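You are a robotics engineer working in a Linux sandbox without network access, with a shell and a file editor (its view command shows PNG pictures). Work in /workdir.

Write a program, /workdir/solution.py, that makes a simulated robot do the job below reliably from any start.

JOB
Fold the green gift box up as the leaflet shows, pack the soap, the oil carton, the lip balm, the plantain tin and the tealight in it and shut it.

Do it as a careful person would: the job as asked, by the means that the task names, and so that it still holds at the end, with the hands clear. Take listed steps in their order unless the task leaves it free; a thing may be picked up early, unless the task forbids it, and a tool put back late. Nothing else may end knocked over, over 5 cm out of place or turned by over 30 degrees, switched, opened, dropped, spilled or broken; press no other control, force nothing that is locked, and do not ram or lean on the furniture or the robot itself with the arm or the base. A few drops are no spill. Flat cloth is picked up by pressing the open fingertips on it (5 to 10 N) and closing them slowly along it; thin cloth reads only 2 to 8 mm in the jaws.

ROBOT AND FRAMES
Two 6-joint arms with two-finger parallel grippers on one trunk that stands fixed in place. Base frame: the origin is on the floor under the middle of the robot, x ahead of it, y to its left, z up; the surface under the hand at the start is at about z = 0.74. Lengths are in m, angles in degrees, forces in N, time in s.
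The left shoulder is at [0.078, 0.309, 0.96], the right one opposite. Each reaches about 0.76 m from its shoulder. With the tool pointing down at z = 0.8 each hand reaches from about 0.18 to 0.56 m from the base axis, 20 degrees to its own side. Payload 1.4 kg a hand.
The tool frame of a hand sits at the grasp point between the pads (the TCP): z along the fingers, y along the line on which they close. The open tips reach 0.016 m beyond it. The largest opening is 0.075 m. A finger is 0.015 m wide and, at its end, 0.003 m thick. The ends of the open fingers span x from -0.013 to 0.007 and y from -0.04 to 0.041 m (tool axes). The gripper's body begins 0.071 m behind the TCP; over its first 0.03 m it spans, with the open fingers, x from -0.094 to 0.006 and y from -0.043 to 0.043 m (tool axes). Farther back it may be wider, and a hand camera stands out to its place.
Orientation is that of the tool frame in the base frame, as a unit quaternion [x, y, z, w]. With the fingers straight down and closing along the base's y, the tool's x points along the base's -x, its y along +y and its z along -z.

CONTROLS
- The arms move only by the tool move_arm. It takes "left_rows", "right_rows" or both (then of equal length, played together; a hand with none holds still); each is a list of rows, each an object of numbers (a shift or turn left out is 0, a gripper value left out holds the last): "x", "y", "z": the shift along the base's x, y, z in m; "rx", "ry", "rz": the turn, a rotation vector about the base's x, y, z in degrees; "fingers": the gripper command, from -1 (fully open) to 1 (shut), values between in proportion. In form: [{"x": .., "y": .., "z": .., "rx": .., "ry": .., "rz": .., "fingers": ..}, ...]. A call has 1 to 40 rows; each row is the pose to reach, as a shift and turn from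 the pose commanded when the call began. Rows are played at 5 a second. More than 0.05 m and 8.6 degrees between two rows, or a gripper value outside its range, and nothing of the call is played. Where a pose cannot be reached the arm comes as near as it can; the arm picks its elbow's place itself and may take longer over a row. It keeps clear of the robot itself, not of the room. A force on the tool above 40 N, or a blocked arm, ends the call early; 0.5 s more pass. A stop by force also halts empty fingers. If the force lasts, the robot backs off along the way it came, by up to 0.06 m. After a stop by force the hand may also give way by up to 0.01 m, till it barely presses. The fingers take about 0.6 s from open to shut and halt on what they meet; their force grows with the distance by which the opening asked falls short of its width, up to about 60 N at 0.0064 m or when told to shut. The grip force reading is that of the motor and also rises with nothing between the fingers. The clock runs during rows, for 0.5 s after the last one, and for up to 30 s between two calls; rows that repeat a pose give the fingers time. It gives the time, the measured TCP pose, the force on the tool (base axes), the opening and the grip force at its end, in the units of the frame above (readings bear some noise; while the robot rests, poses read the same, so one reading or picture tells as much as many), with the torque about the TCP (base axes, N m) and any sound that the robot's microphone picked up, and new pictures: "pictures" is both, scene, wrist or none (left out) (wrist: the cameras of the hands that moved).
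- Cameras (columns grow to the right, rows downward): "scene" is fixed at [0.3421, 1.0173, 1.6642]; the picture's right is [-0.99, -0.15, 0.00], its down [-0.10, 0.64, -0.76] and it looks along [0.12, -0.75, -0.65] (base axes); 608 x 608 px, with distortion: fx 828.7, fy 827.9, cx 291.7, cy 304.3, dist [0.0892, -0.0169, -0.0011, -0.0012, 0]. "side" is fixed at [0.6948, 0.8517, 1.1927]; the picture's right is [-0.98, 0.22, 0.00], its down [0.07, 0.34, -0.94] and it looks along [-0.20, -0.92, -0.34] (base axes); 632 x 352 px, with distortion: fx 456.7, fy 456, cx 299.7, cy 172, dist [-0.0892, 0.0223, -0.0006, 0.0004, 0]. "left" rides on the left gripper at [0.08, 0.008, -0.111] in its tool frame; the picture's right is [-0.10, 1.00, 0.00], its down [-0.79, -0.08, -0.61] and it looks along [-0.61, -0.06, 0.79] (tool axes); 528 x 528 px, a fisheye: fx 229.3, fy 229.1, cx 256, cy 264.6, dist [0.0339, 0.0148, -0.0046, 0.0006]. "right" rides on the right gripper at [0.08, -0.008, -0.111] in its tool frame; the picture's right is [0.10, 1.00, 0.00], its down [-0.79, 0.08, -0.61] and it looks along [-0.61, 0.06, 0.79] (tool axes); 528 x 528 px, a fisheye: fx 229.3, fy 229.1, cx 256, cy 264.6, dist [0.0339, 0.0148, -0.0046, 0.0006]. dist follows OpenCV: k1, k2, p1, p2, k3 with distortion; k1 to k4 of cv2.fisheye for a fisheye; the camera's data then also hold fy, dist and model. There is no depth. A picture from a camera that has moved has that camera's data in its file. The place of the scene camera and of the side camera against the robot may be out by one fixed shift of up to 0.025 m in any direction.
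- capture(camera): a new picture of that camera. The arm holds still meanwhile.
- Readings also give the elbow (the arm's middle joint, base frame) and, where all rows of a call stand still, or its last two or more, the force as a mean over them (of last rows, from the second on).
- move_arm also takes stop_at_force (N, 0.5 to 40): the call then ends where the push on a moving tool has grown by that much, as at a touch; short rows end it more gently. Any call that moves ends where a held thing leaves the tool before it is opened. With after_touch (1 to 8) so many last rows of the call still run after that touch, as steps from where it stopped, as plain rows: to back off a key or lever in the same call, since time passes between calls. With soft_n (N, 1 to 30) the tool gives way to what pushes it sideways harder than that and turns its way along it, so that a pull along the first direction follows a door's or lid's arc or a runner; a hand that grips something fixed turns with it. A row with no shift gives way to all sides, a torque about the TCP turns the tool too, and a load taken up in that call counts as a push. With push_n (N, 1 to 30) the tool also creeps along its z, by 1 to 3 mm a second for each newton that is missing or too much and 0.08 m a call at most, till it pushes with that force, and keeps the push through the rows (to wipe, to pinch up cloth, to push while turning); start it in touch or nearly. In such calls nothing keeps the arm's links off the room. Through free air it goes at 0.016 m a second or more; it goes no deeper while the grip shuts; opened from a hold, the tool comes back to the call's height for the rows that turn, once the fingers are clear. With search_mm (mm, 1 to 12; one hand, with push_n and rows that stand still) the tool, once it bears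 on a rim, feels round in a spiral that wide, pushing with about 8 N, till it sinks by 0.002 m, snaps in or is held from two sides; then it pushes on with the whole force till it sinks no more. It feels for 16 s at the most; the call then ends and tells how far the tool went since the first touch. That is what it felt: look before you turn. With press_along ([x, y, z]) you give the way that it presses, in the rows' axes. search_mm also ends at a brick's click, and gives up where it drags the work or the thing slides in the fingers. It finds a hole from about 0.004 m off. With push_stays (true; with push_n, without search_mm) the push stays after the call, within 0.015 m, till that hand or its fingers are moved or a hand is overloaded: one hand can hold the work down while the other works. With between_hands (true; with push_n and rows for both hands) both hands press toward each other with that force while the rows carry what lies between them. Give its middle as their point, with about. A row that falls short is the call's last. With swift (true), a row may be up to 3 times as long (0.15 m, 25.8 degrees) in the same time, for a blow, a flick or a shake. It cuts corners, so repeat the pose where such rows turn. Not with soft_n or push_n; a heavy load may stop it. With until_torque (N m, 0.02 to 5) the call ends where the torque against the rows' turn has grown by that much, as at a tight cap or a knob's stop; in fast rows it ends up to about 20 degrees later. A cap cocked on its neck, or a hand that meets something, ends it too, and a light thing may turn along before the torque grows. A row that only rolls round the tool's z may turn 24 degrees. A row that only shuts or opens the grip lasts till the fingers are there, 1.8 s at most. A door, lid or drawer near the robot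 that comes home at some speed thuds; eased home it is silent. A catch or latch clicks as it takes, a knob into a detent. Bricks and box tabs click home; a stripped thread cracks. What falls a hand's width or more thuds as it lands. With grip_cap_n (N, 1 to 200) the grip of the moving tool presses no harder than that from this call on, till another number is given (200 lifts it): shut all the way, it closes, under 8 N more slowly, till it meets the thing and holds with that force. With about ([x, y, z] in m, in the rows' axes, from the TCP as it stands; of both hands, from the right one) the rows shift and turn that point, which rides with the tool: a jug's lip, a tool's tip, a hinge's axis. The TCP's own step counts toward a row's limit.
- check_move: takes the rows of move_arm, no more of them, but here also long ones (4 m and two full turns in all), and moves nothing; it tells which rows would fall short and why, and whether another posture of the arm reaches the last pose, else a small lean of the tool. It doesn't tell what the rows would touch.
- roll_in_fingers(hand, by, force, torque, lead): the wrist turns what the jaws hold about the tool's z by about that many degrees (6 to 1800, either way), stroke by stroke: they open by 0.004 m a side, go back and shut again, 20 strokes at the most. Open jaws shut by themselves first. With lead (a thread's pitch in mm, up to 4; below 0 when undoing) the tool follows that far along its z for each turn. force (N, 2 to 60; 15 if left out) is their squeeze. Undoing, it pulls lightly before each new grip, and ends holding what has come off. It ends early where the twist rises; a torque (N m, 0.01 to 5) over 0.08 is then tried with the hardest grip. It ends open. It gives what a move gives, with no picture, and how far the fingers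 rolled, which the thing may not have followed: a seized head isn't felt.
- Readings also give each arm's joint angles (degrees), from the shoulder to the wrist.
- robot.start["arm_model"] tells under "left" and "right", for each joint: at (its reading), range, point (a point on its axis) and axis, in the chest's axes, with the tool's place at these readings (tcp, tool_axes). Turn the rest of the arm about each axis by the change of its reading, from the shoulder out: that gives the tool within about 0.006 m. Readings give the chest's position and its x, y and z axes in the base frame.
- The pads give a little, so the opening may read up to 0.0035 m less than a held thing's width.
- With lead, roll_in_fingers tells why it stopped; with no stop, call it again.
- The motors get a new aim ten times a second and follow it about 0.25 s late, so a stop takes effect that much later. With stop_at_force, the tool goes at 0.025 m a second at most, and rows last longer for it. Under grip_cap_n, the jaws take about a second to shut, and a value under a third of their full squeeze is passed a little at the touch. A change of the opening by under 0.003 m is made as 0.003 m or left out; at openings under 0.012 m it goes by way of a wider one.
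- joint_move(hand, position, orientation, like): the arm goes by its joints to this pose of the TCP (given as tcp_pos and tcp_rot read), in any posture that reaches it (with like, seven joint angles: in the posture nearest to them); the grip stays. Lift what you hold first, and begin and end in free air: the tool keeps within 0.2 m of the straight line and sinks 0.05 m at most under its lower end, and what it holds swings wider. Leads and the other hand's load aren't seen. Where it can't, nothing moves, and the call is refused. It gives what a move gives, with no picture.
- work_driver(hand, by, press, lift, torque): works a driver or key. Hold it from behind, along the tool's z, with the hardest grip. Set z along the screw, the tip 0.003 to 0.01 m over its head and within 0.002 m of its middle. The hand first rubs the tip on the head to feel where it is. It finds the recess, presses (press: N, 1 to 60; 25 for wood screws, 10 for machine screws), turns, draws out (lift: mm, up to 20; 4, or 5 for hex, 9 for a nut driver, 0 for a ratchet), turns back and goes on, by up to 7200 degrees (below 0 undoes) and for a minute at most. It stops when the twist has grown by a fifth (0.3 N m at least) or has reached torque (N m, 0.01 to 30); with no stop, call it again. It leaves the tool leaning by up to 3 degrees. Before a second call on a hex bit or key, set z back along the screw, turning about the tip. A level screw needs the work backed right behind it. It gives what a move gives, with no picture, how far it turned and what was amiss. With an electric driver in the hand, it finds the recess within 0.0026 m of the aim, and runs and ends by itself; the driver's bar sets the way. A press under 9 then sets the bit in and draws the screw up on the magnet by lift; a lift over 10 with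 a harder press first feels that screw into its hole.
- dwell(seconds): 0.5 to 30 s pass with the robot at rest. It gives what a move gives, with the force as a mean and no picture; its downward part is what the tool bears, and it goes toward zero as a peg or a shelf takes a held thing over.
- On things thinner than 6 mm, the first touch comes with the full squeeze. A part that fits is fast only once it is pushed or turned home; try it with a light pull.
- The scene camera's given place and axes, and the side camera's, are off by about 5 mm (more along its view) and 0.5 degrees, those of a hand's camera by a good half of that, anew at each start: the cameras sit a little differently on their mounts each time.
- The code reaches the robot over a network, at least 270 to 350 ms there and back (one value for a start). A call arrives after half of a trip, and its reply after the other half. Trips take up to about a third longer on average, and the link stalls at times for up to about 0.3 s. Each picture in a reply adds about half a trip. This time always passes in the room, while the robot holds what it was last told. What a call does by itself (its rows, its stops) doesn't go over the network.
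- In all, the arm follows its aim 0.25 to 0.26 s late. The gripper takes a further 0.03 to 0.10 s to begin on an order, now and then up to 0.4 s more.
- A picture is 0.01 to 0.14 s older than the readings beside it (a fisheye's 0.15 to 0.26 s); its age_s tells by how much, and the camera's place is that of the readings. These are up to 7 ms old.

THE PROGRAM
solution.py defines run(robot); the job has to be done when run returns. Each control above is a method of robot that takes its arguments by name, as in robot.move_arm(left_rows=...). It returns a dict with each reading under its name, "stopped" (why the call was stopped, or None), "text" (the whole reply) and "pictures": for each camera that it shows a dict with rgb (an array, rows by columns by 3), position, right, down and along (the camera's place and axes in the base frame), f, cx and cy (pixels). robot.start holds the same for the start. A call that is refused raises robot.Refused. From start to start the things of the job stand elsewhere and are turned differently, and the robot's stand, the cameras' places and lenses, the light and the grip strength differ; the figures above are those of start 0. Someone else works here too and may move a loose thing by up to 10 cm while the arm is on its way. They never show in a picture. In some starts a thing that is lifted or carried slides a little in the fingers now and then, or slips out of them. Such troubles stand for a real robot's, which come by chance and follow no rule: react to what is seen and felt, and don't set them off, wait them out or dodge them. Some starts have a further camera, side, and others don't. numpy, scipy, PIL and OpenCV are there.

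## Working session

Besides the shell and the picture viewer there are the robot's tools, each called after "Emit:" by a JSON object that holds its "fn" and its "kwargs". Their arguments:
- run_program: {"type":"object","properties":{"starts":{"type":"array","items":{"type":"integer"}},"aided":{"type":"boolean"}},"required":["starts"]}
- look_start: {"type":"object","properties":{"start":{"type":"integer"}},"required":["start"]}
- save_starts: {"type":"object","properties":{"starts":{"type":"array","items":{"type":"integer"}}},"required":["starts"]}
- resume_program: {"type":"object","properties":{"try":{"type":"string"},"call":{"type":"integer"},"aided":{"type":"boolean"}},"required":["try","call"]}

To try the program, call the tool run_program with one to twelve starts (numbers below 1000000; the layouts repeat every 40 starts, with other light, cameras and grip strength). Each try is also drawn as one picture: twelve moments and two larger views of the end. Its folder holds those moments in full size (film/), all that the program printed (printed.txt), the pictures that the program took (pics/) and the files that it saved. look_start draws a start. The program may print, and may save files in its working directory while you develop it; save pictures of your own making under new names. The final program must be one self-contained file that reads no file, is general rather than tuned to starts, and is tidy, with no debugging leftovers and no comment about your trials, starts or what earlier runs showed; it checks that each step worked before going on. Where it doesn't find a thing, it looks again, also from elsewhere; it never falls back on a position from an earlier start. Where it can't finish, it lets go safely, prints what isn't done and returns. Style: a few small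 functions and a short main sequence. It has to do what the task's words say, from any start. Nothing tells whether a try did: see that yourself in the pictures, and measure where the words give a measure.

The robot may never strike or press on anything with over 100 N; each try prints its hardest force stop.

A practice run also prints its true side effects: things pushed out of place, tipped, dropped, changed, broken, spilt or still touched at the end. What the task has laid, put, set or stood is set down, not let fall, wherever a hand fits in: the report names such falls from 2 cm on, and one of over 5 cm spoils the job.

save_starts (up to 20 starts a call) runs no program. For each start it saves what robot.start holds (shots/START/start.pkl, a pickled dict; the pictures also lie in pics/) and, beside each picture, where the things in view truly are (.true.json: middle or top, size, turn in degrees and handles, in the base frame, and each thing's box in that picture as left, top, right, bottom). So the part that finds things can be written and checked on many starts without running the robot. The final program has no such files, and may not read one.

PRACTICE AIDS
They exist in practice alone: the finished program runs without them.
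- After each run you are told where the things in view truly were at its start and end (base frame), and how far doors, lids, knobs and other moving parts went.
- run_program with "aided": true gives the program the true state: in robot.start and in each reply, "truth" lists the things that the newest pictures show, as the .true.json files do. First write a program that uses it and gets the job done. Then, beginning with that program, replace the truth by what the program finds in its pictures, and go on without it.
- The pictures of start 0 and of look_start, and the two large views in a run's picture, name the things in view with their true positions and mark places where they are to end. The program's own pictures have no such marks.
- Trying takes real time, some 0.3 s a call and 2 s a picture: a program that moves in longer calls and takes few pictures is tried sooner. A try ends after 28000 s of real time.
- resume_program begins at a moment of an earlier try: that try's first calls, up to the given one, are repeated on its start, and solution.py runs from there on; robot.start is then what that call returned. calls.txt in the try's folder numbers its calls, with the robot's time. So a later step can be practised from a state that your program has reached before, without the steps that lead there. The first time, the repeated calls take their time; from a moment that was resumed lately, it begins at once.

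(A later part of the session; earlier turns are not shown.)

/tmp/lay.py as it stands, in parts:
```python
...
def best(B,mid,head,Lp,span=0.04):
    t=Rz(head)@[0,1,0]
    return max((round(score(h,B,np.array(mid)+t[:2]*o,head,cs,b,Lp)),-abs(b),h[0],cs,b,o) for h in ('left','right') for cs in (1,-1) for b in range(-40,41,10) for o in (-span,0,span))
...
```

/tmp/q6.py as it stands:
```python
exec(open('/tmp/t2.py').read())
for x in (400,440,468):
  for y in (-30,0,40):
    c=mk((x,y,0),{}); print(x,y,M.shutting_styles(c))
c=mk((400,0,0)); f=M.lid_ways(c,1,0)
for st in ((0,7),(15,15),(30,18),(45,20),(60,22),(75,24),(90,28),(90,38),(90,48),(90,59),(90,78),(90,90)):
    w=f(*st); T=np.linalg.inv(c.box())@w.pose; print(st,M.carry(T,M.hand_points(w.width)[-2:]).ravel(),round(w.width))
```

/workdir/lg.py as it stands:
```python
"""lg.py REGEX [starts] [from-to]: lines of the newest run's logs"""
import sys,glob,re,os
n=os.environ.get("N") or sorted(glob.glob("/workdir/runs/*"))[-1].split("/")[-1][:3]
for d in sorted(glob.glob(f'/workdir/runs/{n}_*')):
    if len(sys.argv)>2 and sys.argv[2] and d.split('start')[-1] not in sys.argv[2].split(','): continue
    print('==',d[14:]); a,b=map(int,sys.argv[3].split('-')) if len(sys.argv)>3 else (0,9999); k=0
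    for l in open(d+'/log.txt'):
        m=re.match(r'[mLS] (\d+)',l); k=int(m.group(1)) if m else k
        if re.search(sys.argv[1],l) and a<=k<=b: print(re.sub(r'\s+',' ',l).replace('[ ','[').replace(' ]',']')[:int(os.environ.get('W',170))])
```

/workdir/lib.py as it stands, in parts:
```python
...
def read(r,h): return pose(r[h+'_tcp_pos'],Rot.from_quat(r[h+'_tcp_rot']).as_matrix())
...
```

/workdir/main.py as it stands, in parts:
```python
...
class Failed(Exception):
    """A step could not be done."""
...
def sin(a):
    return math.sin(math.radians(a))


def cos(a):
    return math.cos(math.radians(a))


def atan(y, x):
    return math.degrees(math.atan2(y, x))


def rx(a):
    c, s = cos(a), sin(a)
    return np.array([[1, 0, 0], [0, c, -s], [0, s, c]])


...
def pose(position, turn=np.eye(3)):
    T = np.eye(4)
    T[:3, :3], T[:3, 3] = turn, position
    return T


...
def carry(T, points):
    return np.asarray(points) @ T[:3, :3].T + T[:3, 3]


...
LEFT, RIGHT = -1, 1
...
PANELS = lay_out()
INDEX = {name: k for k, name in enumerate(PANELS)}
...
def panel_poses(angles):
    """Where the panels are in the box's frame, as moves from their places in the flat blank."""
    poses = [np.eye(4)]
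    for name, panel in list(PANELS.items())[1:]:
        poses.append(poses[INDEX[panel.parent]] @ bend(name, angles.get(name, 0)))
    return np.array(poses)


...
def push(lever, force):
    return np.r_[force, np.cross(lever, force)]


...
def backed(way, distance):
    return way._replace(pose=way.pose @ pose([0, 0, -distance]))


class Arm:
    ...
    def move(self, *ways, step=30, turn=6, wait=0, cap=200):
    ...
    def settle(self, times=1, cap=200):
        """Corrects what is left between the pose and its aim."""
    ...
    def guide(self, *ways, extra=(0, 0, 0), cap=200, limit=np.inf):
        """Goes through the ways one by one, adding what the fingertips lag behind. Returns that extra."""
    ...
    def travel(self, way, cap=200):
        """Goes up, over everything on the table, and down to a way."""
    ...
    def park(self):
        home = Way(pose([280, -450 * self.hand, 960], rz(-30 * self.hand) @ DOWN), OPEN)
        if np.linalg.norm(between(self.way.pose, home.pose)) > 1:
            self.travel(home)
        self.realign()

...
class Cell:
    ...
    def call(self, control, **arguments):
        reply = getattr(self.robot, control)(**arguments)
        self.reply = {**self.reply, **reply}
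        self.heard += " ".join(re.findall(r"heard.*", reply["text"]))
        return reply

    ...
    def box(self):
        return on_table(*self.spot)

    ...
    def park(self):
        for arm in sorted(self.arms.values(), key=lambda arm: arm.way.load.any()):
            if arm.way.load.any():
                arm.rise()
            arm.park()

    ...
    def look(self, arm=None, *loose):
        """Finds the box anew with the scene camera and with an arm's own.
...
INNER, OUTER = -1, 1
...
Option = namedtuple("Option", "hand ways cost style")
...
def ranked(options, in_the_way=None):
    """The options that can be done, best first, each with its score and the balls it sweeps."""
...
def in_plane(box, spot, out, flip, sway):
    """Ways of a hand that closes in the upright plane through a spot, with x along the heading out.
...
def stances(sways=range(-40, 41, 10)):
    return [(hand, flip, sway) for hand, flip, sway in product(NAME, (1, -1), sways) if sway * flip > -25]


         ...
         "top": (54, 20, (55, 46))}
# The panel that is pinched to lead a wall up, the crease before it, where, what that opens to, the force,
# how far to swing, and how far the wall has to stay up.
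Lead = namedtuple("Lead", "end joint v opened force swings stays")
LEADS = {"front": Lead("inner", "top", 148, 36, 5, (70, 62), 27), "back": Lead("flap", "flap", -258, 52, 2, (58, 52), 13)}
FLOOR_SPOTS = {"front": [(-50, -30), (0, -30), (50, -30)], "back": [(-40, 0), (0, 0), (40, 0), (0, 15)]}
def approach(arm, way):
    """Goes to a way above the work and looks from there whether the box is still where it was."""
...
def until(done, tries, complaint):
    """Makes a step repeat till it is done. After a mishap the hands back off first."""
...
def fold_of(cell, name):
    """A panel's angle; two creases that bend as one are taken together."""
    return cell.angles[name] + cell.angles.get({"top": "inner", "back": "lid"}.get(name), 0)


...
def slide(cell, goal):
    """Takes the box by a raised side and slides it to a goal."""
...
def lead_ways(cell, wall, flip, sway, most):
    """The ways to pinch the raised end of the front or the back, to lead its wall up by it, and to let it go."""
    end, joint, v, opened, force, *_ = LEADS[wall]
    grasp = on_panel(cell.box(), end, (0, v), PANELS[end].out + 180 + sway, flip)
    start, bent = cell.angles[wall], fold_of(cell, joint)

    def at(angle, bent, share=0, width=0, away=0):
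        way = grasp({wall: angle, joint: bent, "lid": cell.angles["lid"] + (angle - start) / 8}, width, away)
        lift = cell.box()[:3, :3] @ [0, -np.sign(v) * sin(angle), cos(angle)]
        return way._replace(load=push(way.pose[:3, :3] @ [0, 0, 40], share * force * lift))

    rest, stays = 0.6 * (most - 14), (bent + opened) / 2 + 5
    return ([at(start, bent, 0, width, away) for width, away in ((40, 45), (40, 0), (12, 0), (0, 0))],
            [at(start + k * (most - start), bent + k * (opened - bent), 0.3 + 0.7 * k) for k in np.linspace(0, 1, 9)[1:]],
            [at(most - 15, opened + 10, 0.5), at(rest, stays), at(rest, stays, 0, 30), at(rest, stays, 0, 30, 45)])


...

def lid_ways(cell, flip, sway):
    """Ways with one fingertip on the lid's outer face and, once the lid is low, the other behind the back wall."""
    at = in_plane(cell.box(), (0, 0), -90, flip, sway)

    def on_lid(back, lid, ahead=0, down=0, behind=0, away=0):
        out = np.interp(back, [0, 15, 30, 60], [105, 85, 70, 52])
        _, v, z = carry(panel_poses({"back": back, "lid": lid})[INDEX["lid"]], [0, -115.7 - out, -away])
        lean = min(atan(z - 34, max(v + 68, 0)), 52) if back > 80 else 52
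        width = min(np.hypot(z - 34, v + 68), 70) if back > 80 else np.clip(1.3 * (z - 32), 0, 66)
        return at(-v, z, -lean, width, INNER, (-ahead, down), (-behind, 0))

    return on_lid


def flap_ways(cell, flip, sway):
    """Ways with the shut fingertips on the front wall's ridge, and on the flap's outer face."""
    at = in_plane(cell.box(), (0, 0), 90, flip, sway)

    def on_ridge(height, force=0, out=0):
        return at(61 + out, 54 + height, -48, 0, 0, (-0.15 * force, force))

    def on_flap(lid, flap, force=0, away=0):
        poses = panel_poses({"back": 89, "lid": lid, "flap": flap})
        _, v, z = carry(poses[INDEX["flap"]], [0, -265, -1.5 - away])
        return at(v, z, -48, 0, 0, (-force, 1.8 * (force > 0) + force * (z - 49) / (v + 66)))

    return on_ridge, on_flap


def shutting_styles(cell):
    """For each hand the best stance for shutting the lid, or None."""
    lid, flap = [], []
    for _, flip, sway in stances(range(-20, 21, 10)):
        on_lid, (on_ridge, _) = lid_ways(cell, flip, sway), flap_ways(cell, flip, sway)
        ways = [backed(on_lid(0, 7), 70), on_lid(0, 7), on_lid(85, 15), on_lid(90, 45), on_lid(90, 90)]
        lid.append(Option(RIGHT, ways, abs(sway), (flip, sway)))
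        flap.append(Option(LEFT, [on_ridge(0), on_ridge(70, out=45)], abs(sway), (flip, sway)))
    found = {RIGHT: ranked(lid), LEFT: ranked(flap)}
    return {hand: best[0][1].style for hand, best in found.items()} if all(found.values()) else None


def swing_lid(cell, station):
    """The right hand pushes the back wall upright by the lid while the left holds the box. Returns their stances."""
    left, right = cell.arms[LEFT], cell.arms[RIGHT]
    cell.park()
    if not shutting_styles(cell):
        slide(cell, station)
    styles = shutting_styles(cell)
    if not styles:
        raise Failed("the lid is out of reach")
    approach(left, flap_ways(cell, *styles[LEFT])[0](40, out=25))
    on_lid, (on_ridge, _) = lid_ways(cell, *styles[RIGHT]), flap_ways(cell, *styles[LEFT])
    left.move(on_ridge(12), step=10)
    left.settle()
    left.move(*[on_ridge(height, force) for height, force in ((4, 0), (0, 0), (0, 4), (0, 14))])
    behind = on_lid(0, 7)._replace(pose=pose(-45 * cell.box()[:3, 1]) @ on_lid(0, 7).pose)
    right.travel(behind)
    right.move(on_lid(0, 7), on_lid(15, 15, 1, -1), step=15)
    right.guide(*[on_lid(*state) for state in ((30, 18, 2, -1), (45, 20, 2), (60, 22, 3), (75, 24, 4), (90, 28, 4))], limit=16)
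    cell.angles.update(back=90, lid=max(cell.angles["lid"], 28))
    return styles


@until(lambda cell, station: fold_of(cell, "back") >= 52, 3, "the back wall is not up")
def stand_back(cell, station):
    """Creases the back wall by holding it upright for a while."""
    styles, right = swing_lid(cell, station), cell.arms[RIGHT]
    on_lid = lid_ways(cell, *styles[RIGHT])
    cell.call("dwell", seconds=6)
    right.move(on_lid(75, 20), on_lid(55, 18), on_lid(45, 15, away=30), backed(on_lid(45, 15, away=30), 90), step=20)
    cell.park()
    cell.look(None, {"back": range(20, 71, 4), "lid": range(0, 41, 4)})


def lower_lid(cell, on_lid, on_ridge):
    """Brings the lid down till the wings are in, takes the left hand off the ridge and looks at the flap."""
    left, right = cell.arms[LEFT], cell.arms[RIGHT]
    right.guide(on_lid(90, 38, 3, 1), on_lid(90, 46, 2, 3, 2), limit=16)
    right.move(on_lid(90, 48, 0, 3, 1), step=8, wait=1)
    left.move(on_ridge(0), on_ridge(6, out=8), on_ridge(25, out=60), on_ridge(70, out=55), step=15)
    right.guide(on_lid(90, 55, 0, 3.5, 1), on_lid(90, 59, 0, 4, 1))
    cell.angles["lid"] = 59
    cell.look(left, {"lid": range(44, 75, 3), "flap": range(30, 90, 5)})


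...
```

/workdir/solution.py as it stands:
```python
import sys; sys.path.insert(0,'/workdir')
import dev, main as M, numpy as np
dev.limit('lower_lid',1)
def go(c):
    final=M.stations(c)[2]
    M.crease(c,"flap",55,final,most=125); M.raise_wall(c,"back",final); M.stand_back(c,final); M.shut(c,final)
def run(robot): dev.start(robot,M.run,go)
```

Emit:
{"fn": "resume_program", "kwargs": {"try": "074_start34", "call": 611, "aided": true}}

```text
start 34: the program ran to its end; ended at 1889 s after 255 calls; force stops 0; side effects: none; picture: runs/083_start34/film.png
truly, at the start (base frame, m): green gift box middle [0.405, 0.019, 0.741], turned 167.0 degrees; soap middle [0.338, 0.381, 0.75], turned -9.0 degrees; green gift box inside top [0.405, 0.017, 0.743], turned 167.0 degrees; oil carton middle [0.383, -0.374, 0.751], turned -83.0 degrees; lip balm middle [0.336, -0.292, 0.751], turned 177.0 degrees; plantain tin middle [0.372, 0.285, 0.749], turned -25.0 degrees; tealight middle [0.435, 0.294, 0.748], turned -90.0 degrees; green gift box right back ear middle [0.262, -0.04, 0.741], turned to 0.0 degrees (shut 90.0, open 0.0); green gift box right lid wing middle [0.251, -0.13, 0.741], turned to 0.0 degrees (shut 90.0, open 0.0); green gift box right front ear middle [0.304, 0.138, 0.741], turned to -0.0 degrees (shut 90.0, open 0.0); green gift box back wall middle [0.384, -0.07, 0.741], turned to -0.0 degrees (shut 90.0, open 0.0); green gift box right side middle [0.282, 0.048, 0.741], turned to 0.0 degrees (shut 90.0, open 0.0); green gift box lid middle [0.364, -0.154, 0.741], turned to 0.0 degrees (shut 90.0, open 0.0); green gift box wall top middle [0.433, 0.134, 0.741], turned to -0.0 degrees (shut 90.0, open 0.0); green gift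 box front wall middle [0.426, 0.107, 0.741], turned to -0.0 degrees (shut 90.0, open 0.0); green gift box inner wall middle [0.439, 0.161, 0.741], turned to 0.0 degrees (shut 90.0, open 0.0)
truly, at the end (base frame, m): green gift box middle [0.388, 0.269, 0.741], turned 179.0 degrees; soap middle [0.332, 0.435, 0.75], turned 1.0 degrees; green gift box inside top [0.388, 0.268, 0.743], turned 179.0 degrees; oil carton middle [0.383, -0.374, 0.751], turned -83.0 degrees; lip balm middle [0.293, -0.359, 0.751], turned 178.0 degrees; plantain tin middle [0.376, 0.421, 0.749], turned 26.0 degrees; tealight middle [0.432, 0.421, 0.748], turned -64.0 degrees; green gift box wall top middle [0.389, 0.333, 0.79], turned to 94.7 degrees (shut 90.0, open 0.0); green gift box front wall middle [0.389, 0.336, 0.766], turned to 89.4 degrees (shut 90.0, open 0.0); green gift box right side middle [0.287, 0.27, 0.766], turned to 89.8 degrees (shut 90.0, open 0.0); green gift box right back ear middle [0.313, 0.203, 0.766], turned to 81.9 degrees (shut 90.0, open 0.0); green gift box left side middle [0.49, 0.268, 0.766], turned to 89.8 degrees (shut 90.0, open 0.0); green gift box right lid wing middle [0.288, 0.138, 0.816], turned to 83.1 degrees (shut 90.0, open 0.0); lid middle [0.13, 0.76, 0.974], turned -140.0 degrees; lavender oil bottle middle [0.13, 0.76, 0.94], turned -140.0 degrees; green gift box back wall middle [0.387, 0.179, 0.746], turned to 11.6 degrees (shut 90.0, open 0.0)
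truly, parts that move: green gift box right back ear turns from 90 (shut) to 0 (open) degrees: 0 at the start, 0 to 87.6 on the way, 81.9 at the end; green gift box right lid wing turns from 90 (shut) to 0 (open) degrees: 0 at the start, 0 to 84.6 on the way, 83.1 at the end; green gift box right front ear turns from 90 (shut) to 0 (open) degrees: -0 at the start, -0 to 90.7 on the way, 89.6 at the end; green gift box back wall turns from 90 (shut) to 0 (open) degrees: -0 at the start, -0.5 to 28.9 on the way, 11.6 at the end; green gift box right side turns from 90 (shut) to 0 (open) degrees: 0 at the start, 0 to 90.2 on the way, 89.8 at the end; green gift box lid turns from 90 (shut) to 0 (open) degrees: 0 at the start, -0.1 to 87.4 on the way, 47.1 at the end; green gift box wall top turns from 90 (shut) to 0 (open) degrees: -0 at the start, -0 to 95 on the way, 94.7 at the end; green gift box front wall turns from 90 (shut) to 0 (open) degrees: -0 at the start, -0 to 90.6 on the way, 89.4 at the end
```

```bash
cd /workdir; W=170 python3 lg.py '^[SXBKw]|wall|guide|swing_|lower|tuck|shut|stand' | sed 's/BAD top:[0-9\/]*//; s/err \[.*\]//' | tail -100
```

```text
m 694 t1520 move<swing_panel r (-5 -244 20) e(5 -2 2) w2 g20 
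m 695 t1526 move<swing_panel r (-6 -144 159) e(6 -6 6) w2 g19 lid=42 flap=42 back=27 
m 696 t1530 move<swing_panel r (-7 -220 140) e(-1 1 1) w30 g0 lid=18 flap=61 back=9 
L 699 raise_wall<run_step r [179, 93] d[1.3 -1.7 -0.5]   back:12/9 lid:13/18 flap:64/61 nfe:86/90 fw:96/92 
S 703 t1546 raise_wall back box(398 4 1) nw=84 lid=18 nbe=82 flap=61 back=9 ns=89 fw=92 fbe=82 top=87 fs=89 front=89 inner=93 nfe=90 
L 707 approach<swing_lid l [158, 196] d[0. -1.1 -0.]   lid:14/18 nfe:86/90 
m 708 t1555 move<swing_lid l (-4 61 65) e(4 -0 1) w0 g44 
m 709 t1556 settle<swing_lid l (-0 60 65) e(0 1 1) w0 g44 
m 710 t1558 move<swing_lid l (-4 62 47) e(4 -1 7) w0 g44 top=89 inner=90 
m 712 t1564 move<swing_lid r (-2 -198 44) e(2 0 -0) w30 g0 lid=24 
m 713 t1566 move<guide r (-3 -173 56) e(3 -2 -2) w58 g0 lid=34 back=22 
m 714 t1568 move<guide r (-3 -150 64) e(4 0 -0) w66 g0 lid=52 
m 715 t1569 move<guide r (-2 -119 69) e(5 -1 0) w66 g0 lid=75 back=24 
m 716 t1571 move<guide r (2 -97 81) e(1 3 -7) w66 g0 lid=84 
m 717 t1573 move<guide r (3 -74 93) e(-1 11 -26) w69 g0 box(398 6 1) tilt11 nbe=88 back=27 fbe=90 top=91 inner=88 
B 717 File "/workdir/main.py", line 581, in guide| raise Blocked("the hand is held up")|main.Blocked: the hand is held up| 
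L 728 approach<swing_lid l [108, 151] d[-0.8 -1.3 0.5]   inner:93/87 back:14/11 lid:16/43 flap:64/61 
m 729 t1598 move<swing_lid l (-5 61 64) e(5 1 2) w0 g44 
m 730 t1600 settle<swing_lid l (3 60 67) e(-3 1 -1) w0 g44 
m 731 t1602 move<swing_lid l (-7 60 48) e(7 2 6) w0 g44 
m 733 t1609 move<swing_lid r (-4 -193 48) e(5 -3 -4) w31 g0 
m 734 t1610 move<guide r (-9 -169 56) e(10 -4 -2) w59 g0 lid=48 back=13 
m 735 t1612 move<guide r (-2 -148 65) e(7 -2 -1) w66 g0 lid=62 back=18 
m 736 t1614 move<guide r (-1 -119 72) e(7 -3 -4) w66 g0 lid=80 back=20 
m 737 t1615 move<guide r (4 -96 80) e(2 -0 -8) w66 g0 box(380 189 12) tilt3 lid=87 fbe=87 
m 738 t1617 move<guide r (-7 -57 70) e(12 -7 -5) w69 g0 box(365 285 0) lid=58 back=16 
m 740 t1627 move<stand_back r (-13 -247 104) e(-3 1 3) w54 g0 back=12 fbe=82 
L 744 stand_back<run_step - [59] d[1. -95.5 0.8] err  inner:93/84 back:68/12 lid:41/45 flap:64/61 
S 745 t1640 stand_back [400 0 0] box(365 285 0) nw=84 lid=45 nbe=82 flap=61 back=12 ns=90 fw=92 fbe=82 top=95 fs=90 front=89 inner=84 nfe=90 
L 749 approach<swing_lid l [62, 28] d[0.7 -92.3 0.7]   inner:93/84 back:68/12 lid:40/45 flap:64/61 ns:94/90 
m 750 t1649 move<swing_lid l (-5 59 64) e(5 2 2) w0 g44 
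m 751 t1650 settle<swing_lid l (2 61 65) e(-2 -0 1) w0 g43 
m 752 t1653 move<swing_lid l (-16 72 23) e(16 -11 31) w0 g44 
m 754 t1660 move<swing_lid r (1 -193 51) e(-1 -5 -8) w30 g0 
m 755 t1661 move<guide r (-2 -169 62) e(2 -6 -8) w59 g0 
m 756 t1663 move<guide r (-2 -148 63) e(3 -4 -2) w66 g0 
m 757 t1665 move<guide r (-1 -116 71) e(4 -7 -5) w66 g0 
m 758 t1666 move<guide r (-1 -91 77) e(4 -7 -7) w66 g0 lid=50 
m 759 t1668 move<guide r (-3 -64 71) e(6 -6 -5) w69 g0 box(366 293 -1) lid=57 back=14 
m 760 t1669 move<guide r (-4 -53 67) e(4 -3 -0) w66 g0 box(366 300 -1) 
m 761 t1670 move<guide r (-5 -52 53) e(6 0 9) w66 g0 box(366 302 -1) lid=54 
m 762 t1672 move<lower_lid r (-4 -53 48) e(4 4 13) w66 g0 lid=52 
m 763 t1675 move<lower_lid l (1 114 122) e(-1 2 2) w0 g44 
m 764 t1676 move<guide r (-3 -53 42) e(3 7 16) w66 g0 box(366 306 -1) lid=49 
m 765 t1678 move<guide r (-3 -51 44) e(4 9 21) w63 g0 box(366 306 0) 
L 768 lower_lid<shut l [74, 42] d[-0.8 -3.4 -0.2]   inner:93/84 back:90/14 lid:44/51 flap:75/61 
m 769 t1683 move<tuck_flap l (2 49 138) e(-2 -2 3) w0 g44 
m 770 t1684 settle<tuck_flap l (2 48 140) e(-2 -1 2) w0 g44 
m 771 t1685 move<tuck_flap r (-1 -160 45) e(4 9 20) w63 g0 
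m 772 t1686 move<guide l (-2 43 130) e(2 0 0) w0 g44 
m 773 t1687 move<tuck_flap r (-1 -158 47) e(4 6 17) w63 g0 lid=52 
m 774 t1689 move<guide l (-1 46 117) e(2 1 7) w0 g44 
m 775 t1690 move<tuck_flap r (0 -156 49) e(3 4 16) w63 g0 
m 776 t1691 move<guide l (1 68 87) e(1 -1 4) w0 g44 
m 777 t1692 move<tuck_flap r (-1 -155 49) e(4 3 15) w63 g0 
m 778 t1694 move<guide l (-2 58 82) e(4 7 5) w0 g44 box(365 308 0) 
m 779 t1695 move<tuck_flap r (-5 -152 50) e(8 -0 14) w63 g0 box(363 309 -1) 
m 780 t1696 move<guide l (0 60 76) e(2 8 6) w0 g44 
m 781 t1697 move<tuck_flap r (-8 -148 54) e(11 -4 11) w63 g0 box(362 312 -2) tilt2 
m 782 t1698 move<guide l (-0 57 76) e(3 15 5) w0 g45 tilt2 
m 783 t1699 move<tuck_flap r (-11 -145 55) e(14 -7 10) w63 g0 box(361 314 -2) tilt2 
m 784 t1701 move<guide l (1 57 75) e(1 20 3) w0 g44 tilt3 
m 785 t1702 move<tuck_flap r (-11 -144 56) e(14 -8 8) w63 g0 tilt3 
m 786 t1703 move<guide l (2 63 65) e(0 22 2) w0 g44 tilt3 
m 787 t1704 move<tuck_flap r (-11 -143 57) e(14 -9 8) w63 g0 tilt3 
m 788 t1706 move<guide l (2 70 57) e(-1 21 0) w0 g44 tilt3 
m 789 t1707 move<tuck_flap r (-10 -139 38) e(12 -13 10) w60 g0 box(362 328 0) lid=56 
m 790 t1709 move<tuck_flap l (-4 43 53) e(4 13 1) w0 g44 lid=53 
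m 791 t1711 move<tuck_flap r (-6 -160 13) e(7 8 33) w56 g0 lid=50 
m 792 t1713 move<tuck_flap l (-6 82 98) e(7 19 15) w0 g44 
m 793 t1715 move<shut r (-5 -162 8) e(7 11 35) w56 g0 lid=53 
m 795 t1730 move<shut r (-1 -152 104) e(2 6 10) w75 g0 box(362 331 1) tilt5 lid=50 
L 799 shut<run_step l [60, 76] d[-0.4 -2.6 -0.]   inner:93/84 back:55/10 lid:45/50 flap:82/61 
S 813 t1774 slide [400 0 0] box(403 7 0) nw=84 lid=43 nbe=82 flap=61 back=10 ns=90 fw=92 fbe=81 top=95 fs=90 front=89 inner=84 nfe=90 
L 817 approach<swing_lid l [112, 148] d[1. -1.7 0.9]   inner:93/84 back:55/10 flap:82/61 nfe:86/90 nw:91/84 
m 818 t1786 move<swing_lid l (-4 62 64) e(4 -1 2) w0 g43 
m 819 t1787 settle<swing_lid l (1 60 64) e(-1 1 2) w0 g44 
m 820 t1789 move<swing_lid l (-4 62 47) e(4 -1 7) w0 g43 
m 822 t1795 move<swing_lid r (-2 -195 45) e(2 -2 -2) w31 g0 
m 823 t1797 move<guide r (-4 -171 55) e(4 -4 -2) w58 g0 lid=49 back=12 
m 824 t1799 move<guide r (-3 -147 64) e(5 -4 0) w66 g0 lid=64 back=17 
m 825 t1800 move<guide r (-2 -118 71) e(5 -5 -2) w66 g0 lid=82 
m 826 t1802 move<guide r (2 -99 80) e(2 2 -7) w66 g0 tilt2 lid=87 back=21 fbe=88 
m 827 t1804 move<guide r (2 -76 92) e(0 11 -26) w66 g0 box(403 9 1) tilt12 
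B 827 File "/workdir/main.py", line 581, in guide| raise Blocked("the hand is held up")|main.Blocked: the hand is held up| 
L 838 approach<swing_lid l [127, 114] d[0.4 -1.2 0.2]   inner:93/85 back:55/12 flap:82/61 nfe:86/90 nw:91/83 
B 838 File "/workdir/main.py", line 896, in approach| raise Blocked("the box has moved")|main.Blocked: the box has moved| 
L 849 approach<swing_lid l [103, 153] d[0.3 -1.4 0.2]   inner:93/85 back:55/12 flap:82/61 nw:93/83 
m 850 t1851 move<swing_lid l (-4 61 64) e(4 -0 2) w0 g43 
m 851 t1853 settle<swing_lid l (2 63 65) e(-2 -2 1) w0 g42 
m 852 t1855 move<swing_lid l (-6 62 48) e(6 -1 6) w0 g42 
m 854 t1862 move<swing_lid r (-7 -195 46) e(7 -2 -2) w30 g0 
m 855 t1863 move<guide r (-4 -169 60) e(4 -6 -6) w59 g0 lid=51 
m 856 t1865 move<guide r (-2 -148 64) e(4 -3 -2) w66 g0 lid=63 back=16 
m 857 t1867 move<guide r (-2 -119 69) e(5 -4 -2) w66 g0 lid=80 back=19 
m 858 t1868 move<guide r (4 -98 79) e(-0 2 -7) w66 g0 tilt2 lid=87 fbe=88 
m 859 t1870 move<guide r (6 -72 97) e(-4 7 -31) w69 g0 box(396 145 1) tilt13 lid=84 back=26 
B 859 File "/workdir/main.py", line 581, in guide| raise Blocked("the hand is held up")|main.Blocked: the hand is held up| 
X ",55,final,most=125); M.raise_wall(c,"back",final); M.stand_back(c,final); M.shut(c,final)| ~~~~~~^^^^^^^^^| File "/workdir/dev.py", line 63, in g| n=G.n; out=f(c,*a,**
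wall 543 
```

```bash
cd /workdir; python3 - <<'E'
p='src/7_main.py'; s=open(p).read()
a=s.index('def lid_ways'); b=s.index('def flap_ways')
s=s[:a]+'''def lid_ways(cell, flip, sway):
    """Ways with the shut fingers near the lid's end, and with one near its hinge and one behind the back wall."""
    at = in_plane(cell.box(), (0, 0), -90, flip, sway)

    def point(back, lid, out, away):
        return carry(panel_poses({"back": back, "lid": lid})[INDEX["lid"]], [0, PANELS["lid"].hinge[1] - out, -away])[1:]

    def under_lid(back, lid, force=0, away=0, behind=0):
        v, z = point(back, lid, 94 + back / 8, away)
        return at(behind - v, z, -52, 0, INNER, (-force * sin(back), -force * cos(back)))

    def on_lid(back, lid, ahead=0, down=0, behind=0, away=0):
        v, z = point(back, lid, 52, away)
        lean = min(atan(z - 34, max(v + 68, 0)), 52) if back > 80 else 52
        width = min(np.hypot(z - 34, v + 68), 70) if back > 80 else np.clip(1.3 * (z - 32), 0, 66)
        return at(-v, z, -lean, width, INNER, (-ahead, down), (-behind, 0))

    return under_lid, on_lid


'''+s[b:]
a=s.index('def shutting_styles'); b=s.index('def lower_lid')
s=s[:a]+'''def shutting_styles(cell):
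    """For each hand the best stance for shutting the lid, or None."""
    lid, flap = [], []
    for _, flip, sway in stances(range(-20, 21, 10)):
        (under_lid, on_lid), (on_ridge, _) = lid_ways(cell, flip, sway), flap_ways(cell, flip, sway)
        ways = [under_lid(0, 8, behind=55), under_lid(90, 36), on_lid(85, 15), on_lid(90, 45), on_lid(90, 90)]
        lid.append(Option(RIGHT, ways, abs(sway), (flip, sway)))
        flap.append(Option(LEFT, [on_ridge(0), on_ridge(70, out=45)], abs(sway), (flip, sway)))
    found = {RIGHT: ranked(lid), LEFT: ranked(flap)}
    return {hand: best[0][1].style for hand, best in found.items()} if all(found.values()) else None


def hold_ridge(cell, station):
    """The left hand holds the box down by its front wall. Returns both hands' stances for working the lid."""
    left = cell.arms[LEFT]
    cell.park()
    if not shutting_styles(cell):
        slide(cell, station)
    styles = shutting_styles(cell)
    if not styles:
        raise Failed("the lid is out of reach")
    approach(left, flap_ways(cell, *styles[LEFT])[0](40, out=25))
    on_ridge, _ = flap_ways(cell, *styles[LEFT])
    left.move(on_ridge(12), step=10)
    left.settle()
    left.move(*[on_ridge(height, force) for height, force in ((4, 0), (0, 0), (0, 4), (0, 14))])
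    return styles


@until(lambda cell, station: fold_of(cell, "back") >= 54, 3, "the back wall is not up")
def stand_back(cell, station):
    """Creases the back wall by pushing it upright by the lid and holding it there for a while."""
    styles, right = hold_ridge(cell, station), cell.arms[RIGHT]
    under_lid, _ = lid_ways(cell, *styles[RIGHT])
    right.travel(under_lid(0, 8, behind=55))
    right.move(under_lid(0, 8), step=15)
    right.guide(*[under_lid(back, 8 + 0.3 * back, 2) for back in np.linspace(0, 90, 8)[1:]], limit=16)
    cell.angles.update(back=90, lid=35)
    cell.call("dwell", seconds=6)
    right.move(*[under_lid(back, 8 + 0.3 * back) for back in (75, 60, 45)], under_lid(35, 18, behind=40), step=20)
    cell.park()
    cell.look(None, {"back": range(8, 65, 4), "lid": range(0, 53, 4)})


def swing_lid(cell, on_lid):
    """Pushes the back wall upright by the lid."""
    right, start = cell.arms[RIGHT], np.array([cell.angles["back"], cell.angles["lid"]])
    end = np.array([90, max(start[1] + 6, 28)])
    right.travel(backed(on_lid(*start, away=25), 110))
    right.move(on_lid(*start, away=25), step=20)
    right.guide(*[on_lid(*start + k * (end - start), 4 * k) for k in np.linspace(0, 1, 5)], limit=16)
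    cell.angles.update(back=90, lid=end[1])


'''+s[b:]
s=s.replace('''    styles, right = swing_lid(cell, station), cell.arms[RIGHT]
    on_lid = lid_ways(cell, *styles[RIGHT])
    lower_lid(''','''    styles, right = hold_ridge(cell, station), cell.arms[RIGHT]
    _, on_lid = lid_ways(cell, *styles[RIGHT])
    swing_lid(cell, on_lid)
    lower_lid(''')
open(p,'w').write(s)
p='src/5_fold.py'; s=open(p).read()
s=s.replace('''what that opens to, the force,
# how far to swing''','''what that opens to, the forces
# across and along the wall, how far to swing''')
s=s.replace('opened force swings','opened forces swings').replace('148, 36, 5, (70, 62), 27), ','148, 36, (5, 0), (70, 62), 27),\n         ').replace('52, 2, (58, 52), 13','52, (2, 4), (58, 52), 13')
s=s.replace('opened, force, *_ = LEADS','opened, forces, *_ = LEADS')
s=s.replace('''        lift = cell.box()[:3, :3] @ [0, -np.sign(v) * sin(angle), cos(angle)]
        return way._replace(load=push(way.pose[:3, :3] @ [0, 0, 40], share * force * lift))''','''        force = cell.box()[:3, :3] @ rx(np.sign(v) * angle) @ [0, np.sign(v) * forces[1], forces[0]]
        return way._replace(load=push(way.pose[:3, :3] @ [0, 0, 40], share * force))''')
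open(p,'w').write(s)
E
python3 build.py; grep -n "^def r[xyz]" -A2 src/1_base.py; python3 -c "
import main as M; print(M.rx(30)@[0,0,1], M.rx(30)@[0,1,0], M.rx(-30)@[0,0,1], M.rx(-30)@[0,-1,0], M.PANELS['lid'])"; python3 /tmp/q6.py 2>&1 | head -9;  W=170 python3 lg.py '^[SK]' | head
```

```text
43:def rx(a):
44-    c, s = cos(a), sin(a)
45-    return np.array([[1, 0, 0], [0, c, -s], [0, s, c]])
--
48:def ry(a):
49-    c, s = cos(a), sin(a)
50-    return np.array([[c, 0, s], [0, 1, 0], [-s, 0, c]])
--
53:def rz(a):
54-    c, s = cos(a), sin(a)
55-    return np.array([[c, -s, 0], [s, c, 0], [0, 0, 1]])
[ 0.        -0.5        0.8660254] [0.        0.8660254 0.5      ] [0.        0.5       0.8660254] [ 0.        -0.8660254  0.5      ] Panel(parent='back', hinge=(0, -115.7), out=-90, outline=array([[  97. , -115.7],
       [  97. , -238.6],
       [ -97. , -238.6],
       [ -97. , -115.7]]))
400 -30 {1: (1, 0), -1: (-1, 0)}
400 0 {1: (1, 0), -1: (-1, 0)}
400 40 {1: (1, 0), -1: (-1, 0)}
440 -30 {1: (1, 0), -1: (-1, 0)}
440 0 {1: (1, 0), -1: (-1, 0)}
440 40 {1: (1, 0), -1: (-1, 0)}
468 -30 {1: (1, 0), -1: (-1, 0)}
468 0 {1: (1, 0), -1: (-1, 0)}
468 40 {1: (1, 0), -1: (-1, 0)}
== 083_start34
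K flap r lean45 sway0 0->9 true 9 
K flap r lean45 sway0 9->22 true 24 
K flap r lean45 sway0 22->40 true 40 
K flap r lean45 sway0 40->41 true 42 
K flap r lean45 sway10 41->69 true 67 
S 670 t1466 crease flap box(402 44 -1) nw=84 nbe=80 flap=67 ns=89 fw=92 fbe=80 top=86 fs=89 
S 683 t1492 slide [400 0 0] box(397 6 1) nw=84 nbe=80 flap=67 ns=90 fw=92 fbe=80 top=86 fs=89 front=89 inner=93 nfe=90 
S 703 t1546 raise_wall back box(398 4 1) nw=84 lid=18 nbe=82 flap=61 back=9 ns=89 fw=92 fbe=82 top=87 fs=89 front=89 inner=93 nfe=90 
S 745 t1640 stand_back [400 0 0] box(365 285 0) nw=84 lid=45 nbe=82 flap=61 back=12 ns=90 fw=92 fbe=82 top=95 fs=90 front=89 inner=84 nfe=90 
```

```bash
cd /workdir; sed -i "s/dev.limit('lower_lid',1)/dev.limit('hold_ridge',2)/" solution.py; cat solution.py
```

```text
import sys; sys.path.insert(0,'/workdir')
import dev, main as M, numpy as np
dev.limit('hold_ridge',2)
def go(c):
    final=M.stations(c)[2]
    M.crease(c,"flap",55,final,most=125); M.raise_wall(c,"back",final); M.stand_back(c,final); M.shut(c,final)
def run(robot): dev.start(robot,M.run,go)
```

Emit:
{"fn": "resume_program", "kwargs": {"try": "074_start34", "call": 611, "aided": true}}

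```text
start 34: the program ran to its end; ended at 1694 s after 172 calls; force stops 1, the hardest at 40 N; side effects: none; picture: runs/084_start34/film.png
truly, at the start (base frame, m): green gift box middle [0.405, 0.019, 0.741], turned 167.0 degrees; soap middle [0.338, 0.381, 0.75], turned -9.0 degrees; green gift box inside top [0.405, 0.017, 0.743], turned 167.0 degrees; oil carton middle [0.383, -0.374, 0.751], turned -83.0 degrees; lip balm middle [0.336, -0.292, 0.751], turned 177.0 degrees; plantain tin middle [0.372, 0.285, 0.749], turned -25.0 degrees; tealight middle [0.435, 0.294, 0.748], turned -90.0 degrees; green gift box right back ear middle [0.262, -0.04, 0.741], turned to 0.0 degrees (shut 90.0, open 0.0); green gift box right lid wing middle [0.251, -0.13, 0.741], turned to 0.0 degrees (shut 90.0, open 0.0); green gift box right front ear middle [0.304, 0.138, 0.741], turned to -0.0 degrees (shut 90.0, open 0.0); green gift box back wall middle [0.384, -0.07, 0.741], turned to -0.0 degrees (shut 90.0, open 0.0); green gift box right side middle [0.282, 0.048, 0.741], turned to 0.0 degrees (shut 90.0, open 0.0); green gift box lid middle [0.364, -0.154, 0.741], turned to 0.0 degrees (shut 90.0, open 0.0); green gift box wall top middle [0.433, 0.134, 0.741], turned to -0.0 degrees (shut 90.0, open 0.0); green gift box front wall middle [0.426, 0.107, 0.741], turned to -0.0 degrees (shut 90.0, open 0.0); green gift box inner wall middle [0.439, 0.161, 0.741], turned to 0.0 degrees (shut 90.0, open 0.0)
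truly, at the end (base frame, m): green gift box middle [0.4, 0.064, 0.741], turned -179.0 degrees; soap middle [0.338, 0.381, 0.75], turned -9.0 degrees; green gift box inside top [0.4, 0.063, 0.743], turned -179.0 degrees; oil carton middle [0.383, -0.374, 0.751], turned -83.0 degrees; lip balm middle [0.293, -0.359, 0.751], turned 178.0 degrees; plantain tin middle [0.372, 0.285, 0.749], turned -25.0 degrees; tealight middle [0.435, 0.294, 0.748], turned -90.0 degrees; lid middle [0.13, 0.76, 0.974], turned -140.0 degrees; lavender oil bottle middle [0.13, 0.76, 0.94], turned -140.0 degrees; green gift box wall top middle [0.399, 0.128, 0.79], turned to 93.5 degrees (shut 90.0, open 0.0); green gift box front wall middle [0.399, 0.131, 0.766], turned to 89.4 degrees (shut 90.0, open 0.0); desk fan middle [0.391, 0.825, 1.099], turned -176.0 degrees; green gift box right side middle [0.298, 0.063, 0.766], turned to 89.6 degrees (shut 90.0, open 0.0)
truly, parts that move: green gift box right back ear turns from 90 (shut) to 0 (open) degrees: 0 at the start, 0 to 90 on the way, 87.4 at the end; green gift box right lid wing turns from 90 (shut) to 0 (open) degrees: 0 at the start, 0 to 87.8 on the way, 84.6 at the end; green gift box right front ear turns from 90 (shut) to 0 (open) degrees: -0 at the start, -0 to 90.6 on the way, 89.6 at the end; green gift box back wall turns from 90 (shut) to 0 (open) degrees: -0 at the start, -0.4 to 90.5 on the way, 58.3 at the end; green gift box right side turns from 90 (shut) to 0 (open) degrees: 0 at the start, 0 to 90 on the way, 89.6 at the end; green gift box lid turns from 90 (shut) to 0 (open) degrees: 0 at the start, -0.1 to 91.8 on the way, 57.1 at the end; green gift box wall top turns from 90 (shut) to 0 (open) degrees: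 -0 at the start, -0 to 93.5 on the way, 93.5 at the end; green gift box front wall turns from 90 (shut) to 0 (open) degrees: -0 at the start, -0 to 90.5 on the way, 89.4 at the end
```

```bash
cd /workdir; W=170 python3 lg.py '^[SXBKw]|wall|guide|swing_|lower|tuck|shut|stand' | sed 's/BAD top:[0-9\/]*//; s/err \[.*\]//' | tail -100
```

```text
== 084_start34
K flap r lean45 sway0 0->5 true 4 
K flap r lean45 sway0 5->21 true 21 
K flap r lean45 sway0 21->40 true 40 
K flap r lean45 sway0 40->40 true 41 
K flap r lean45 sway10 40->66 true 65 
S 670 t1467 crease flap box(402 42 -2) nw=84 nbe=80 flap=65 ns=89 fw=92 fbe=80 top=86 fs=89 
S 683 t1492 slide [400 0 0] box(399 3 0) nw=84 nbe=80 flap=65 ns=90 fw=92 fbe=80 top=86 fs=89 front=89 inner=93 nfe=90 
L 693 approach<swing_panel r [200, 147] d[0.9 -1.7 0.2]   nfe:85/90 fs:93/89 fw:97/92 
m 694 t1521 move<swing_panel r (-5 -244 18) e(5 -3 2) w2 g19 
m 695 t1526 move<swing_panel r (-4 -151 160) e(4 0 5) w2 g19 box(400 2 1) lid=31 nbe=84 flap=47 back=34 
m 696 t1531 move<swing_panel r (-5 -222 140) e(-3 1 0) w30 g0 lid=14 flap=60 back=12 
L 699 raise_wall<run_step r [176, 100] d[1.3 -1.1 -0.4]   nfe:86/90 
S 703 t1547 raise_wall back box(401 1 1) nw=84 lid=14 nbe=82 flap=60 back=12 ns=89 fw=92 fbe=82 top=87 fs=89 front=89 inner=93 nfe=90 
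m 712 t1565 move<stand_back r (-7 -210 10) e(7 1 3) w0 g42 
m 713 t1567 move<guide r (-0 -200 54) e(0 -2 -3) w0 g42 
m 714 t1569 move<guide r (-1 -184 87) e(1 -2 -2) w0 g42 lid=22 
m 715 t1571 move<guide r (0 -159 115) e(0 -0 -2) w0 g42 tilt3 lid=33 
m 716 t1573 move<guide r (-1 -126 135) e(1 -0 0) w0 g42 tilt4 lid=42 
m 717 t1575 move<guide r (-3 -84 151) e(4 -3 -4) w0 g42 tilt5 
m 718 t1577 move<guide r (-2 -45 150) e(5 -3 -4) w0 g42 tilt4 top=92 inner=87 
m 719 t1579 move<guide r (-1 -7 138) e(4 -3 -3) w0 g42 tilt2 lid=39 back=85 
m 721 t1589 move<stand_back r (0 -209 105) e(-0 1 3) w0 g43 lid=20 
L 725 stand_back<run_step - [168] d[1.2 -2.6 -0.2] err  inner:93/86 back:41/45 lid:25/20 nfe:86/90 nbe:82/86 fs:93/90 fbe:82/86 
S 726 t1603 stand_back [400 0 0] box(401 1 1) nw=84 lid=20 nbe=86 flap=60 back=45 ns=90 fw=92 fbe=86 top=93 fs=90 front=89 inner=86 nfe=90 
m 735 t1622 move<swing_lid r (-8 -165 49) e(8 1 2) w50 g0 
m 736 t1623 move<guide r (-3 -146 54) e(3 1 2) w64 g0 
m 737 t1625 move<guide r (-2 -127 63) e(4 1 4) w67 g0 back=56 
m 738 t1626 move<guide r (-1 -103 73) e(4 -2 2) w67 g0 lid=23 nbe=88 back=69 fbe=88 
m 739 t1628 move<guide r (-2 -80 75) e(5 -3 0) w67 g0 lid=26 back=80 
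m 740 t1630 move<guide r (-2 -58 74) e(6 -5 -4) w67 g0 lid=28 back=90 
m 741 t1631 move<guide r (-3 -53 71) e(3 -3 -4) w67 g0 lid=33 
m 742 t1632 move<guide r (-3 -47 62) e(5 -5 -3) w67 g1 lid=43 
m 743 t1633 move<lower_lid r (-3 -48 59) e(3 -1 1) w67 g1 lid=45 
m 744 t1637 move<lower_lid l (1 118 122) e(-1 -2 2) w0 g42 
m 745 t1638 move<guide r (-2 -46 57) e(2 -0 1) w64 g1 box(402 3 1) nw=87 lid=50 
m 746 t1639 move<guide r (-2 -46 56) e(2 0 1) w64 g1 lid=54 
L 749 lower_lid<shut l [157, 140] d[1.2 -0.6 0.3]   inner:93/86 flap:70/60 ns:93/90 nfe:87/90 nbe:82/90 fbe:82/90 
m 750 t1645 move<tuck_flap l (-2 59 127) e(2 0 -1) w0 g42 
m 751 t1646 settle<tuck_flap l (-0 59 123) e(0 1 3) w0 g42 
m 752 t1647 move<tuck_flap r (-4 -48 56) e(2 -0 0) w64 g0 
m 753 t1648 move<guide l (-2 55 113) e(2 -1 2) w0 g43 
m 754 t1650 move<tuck_flap r (-4 -48 57) e(3 -1 -0) w64 g0 
m 755 t1651 move<guide l (-2 55 102) e(3 -0 6) w0 g43 lid=56 flap=74 
m 756 t1652 move<tuck_flap r (-6 -45 57) e(4 -3 -1) w64 g0 
m 757 t1653 move<guide l (-1 63 86) e(3 1 5) w0 g42 lid=62 
m 758 t1655 move<tuck_flap r (-7 -42 58) e(6 -6 -1) w64 g0 
m 759 t1656 move<guide l (-3 62 80) e(5 3 7) w0 g42 flap=80 
m 760 t1657 move<tuck_flap r (-8 -41 58) e(6 -7 -2) w64 g1 
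m 761 t1658 move<guide l (-3 59 80) e(7 6 4) w0 g42 flap=85 
m 762 t1659 move<tuck_flap r (-8 -41 59) e(6 -7 -2) w64 g1 
m 763 t1661 move<guide l (-4 52 77) e(10 12 3) w0 g42 box(402 7 1) flap=104 back=86 
m 764 t1662 move<tuck_flap r (-10 -35 64) e(9 -13 -8) w64 g0 box(400 14 0) lid=55 flap=87 
m 765 t1663 move<guide l (-6 52 77) e(13 20 -1) w0 g43 box(398 22 0) lid=52 flap=65 
m 766 t1664 move<tuck_flap r (-12 -30 68) e(11 -18 -11) w64 g0 
m 767 t1665 move<guide l (-1 62 69) e(12 21 -4) w0 g42 box(398 24 0) 
m 768 t1666 move<tuck_flap r (-12 -29 68) e(11 -19 -12) w64 g0 back=84 
m 769 t1668 move<guide l (-1 68 59) e(11 21 -6) w0 g43 box(399 27 0) 
m 770 t1669 move<tuck_flap r (-9 -17 63) e(8 -28 -15) w61 g1 box(399 31 0) lid=56 flap=63 back=89 
m 771 t1671 move<tuck_flap l (-0 63 41) e(1 -6 13) w0 g42 lid=61 flap=82 back=86 
m 772 t1672 move<tuck_flap r (-10 -23 62) e(9 -21 -17) w59 g3 lid=64 back=83 
m 773 t1675 move<tuck_flap l (1 106 103) e(-1 -4 10) w0 g42 lid=75 flap=-13 back=85 
m 774 t1677 move<shut r (-5 -33 40) e(3 -12 3) w56 g1 box(400 23 0) lid=92 back=88 STOP stopped in row 5 (right hand): the force on t 
B 774 on the tool passed its limit at 40 N (the readings are from after the stop); the commanded pose is now the measured one| 
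X ^^^^^^^^^| File "/workdir/main.py", line 908, in run_step| step(cell, *what)| ~~~~^^^^^^^^^^^^^| File "/workdir/main.py", line 1482, in shut| styles, right = hold_ridge
wall 323 
```

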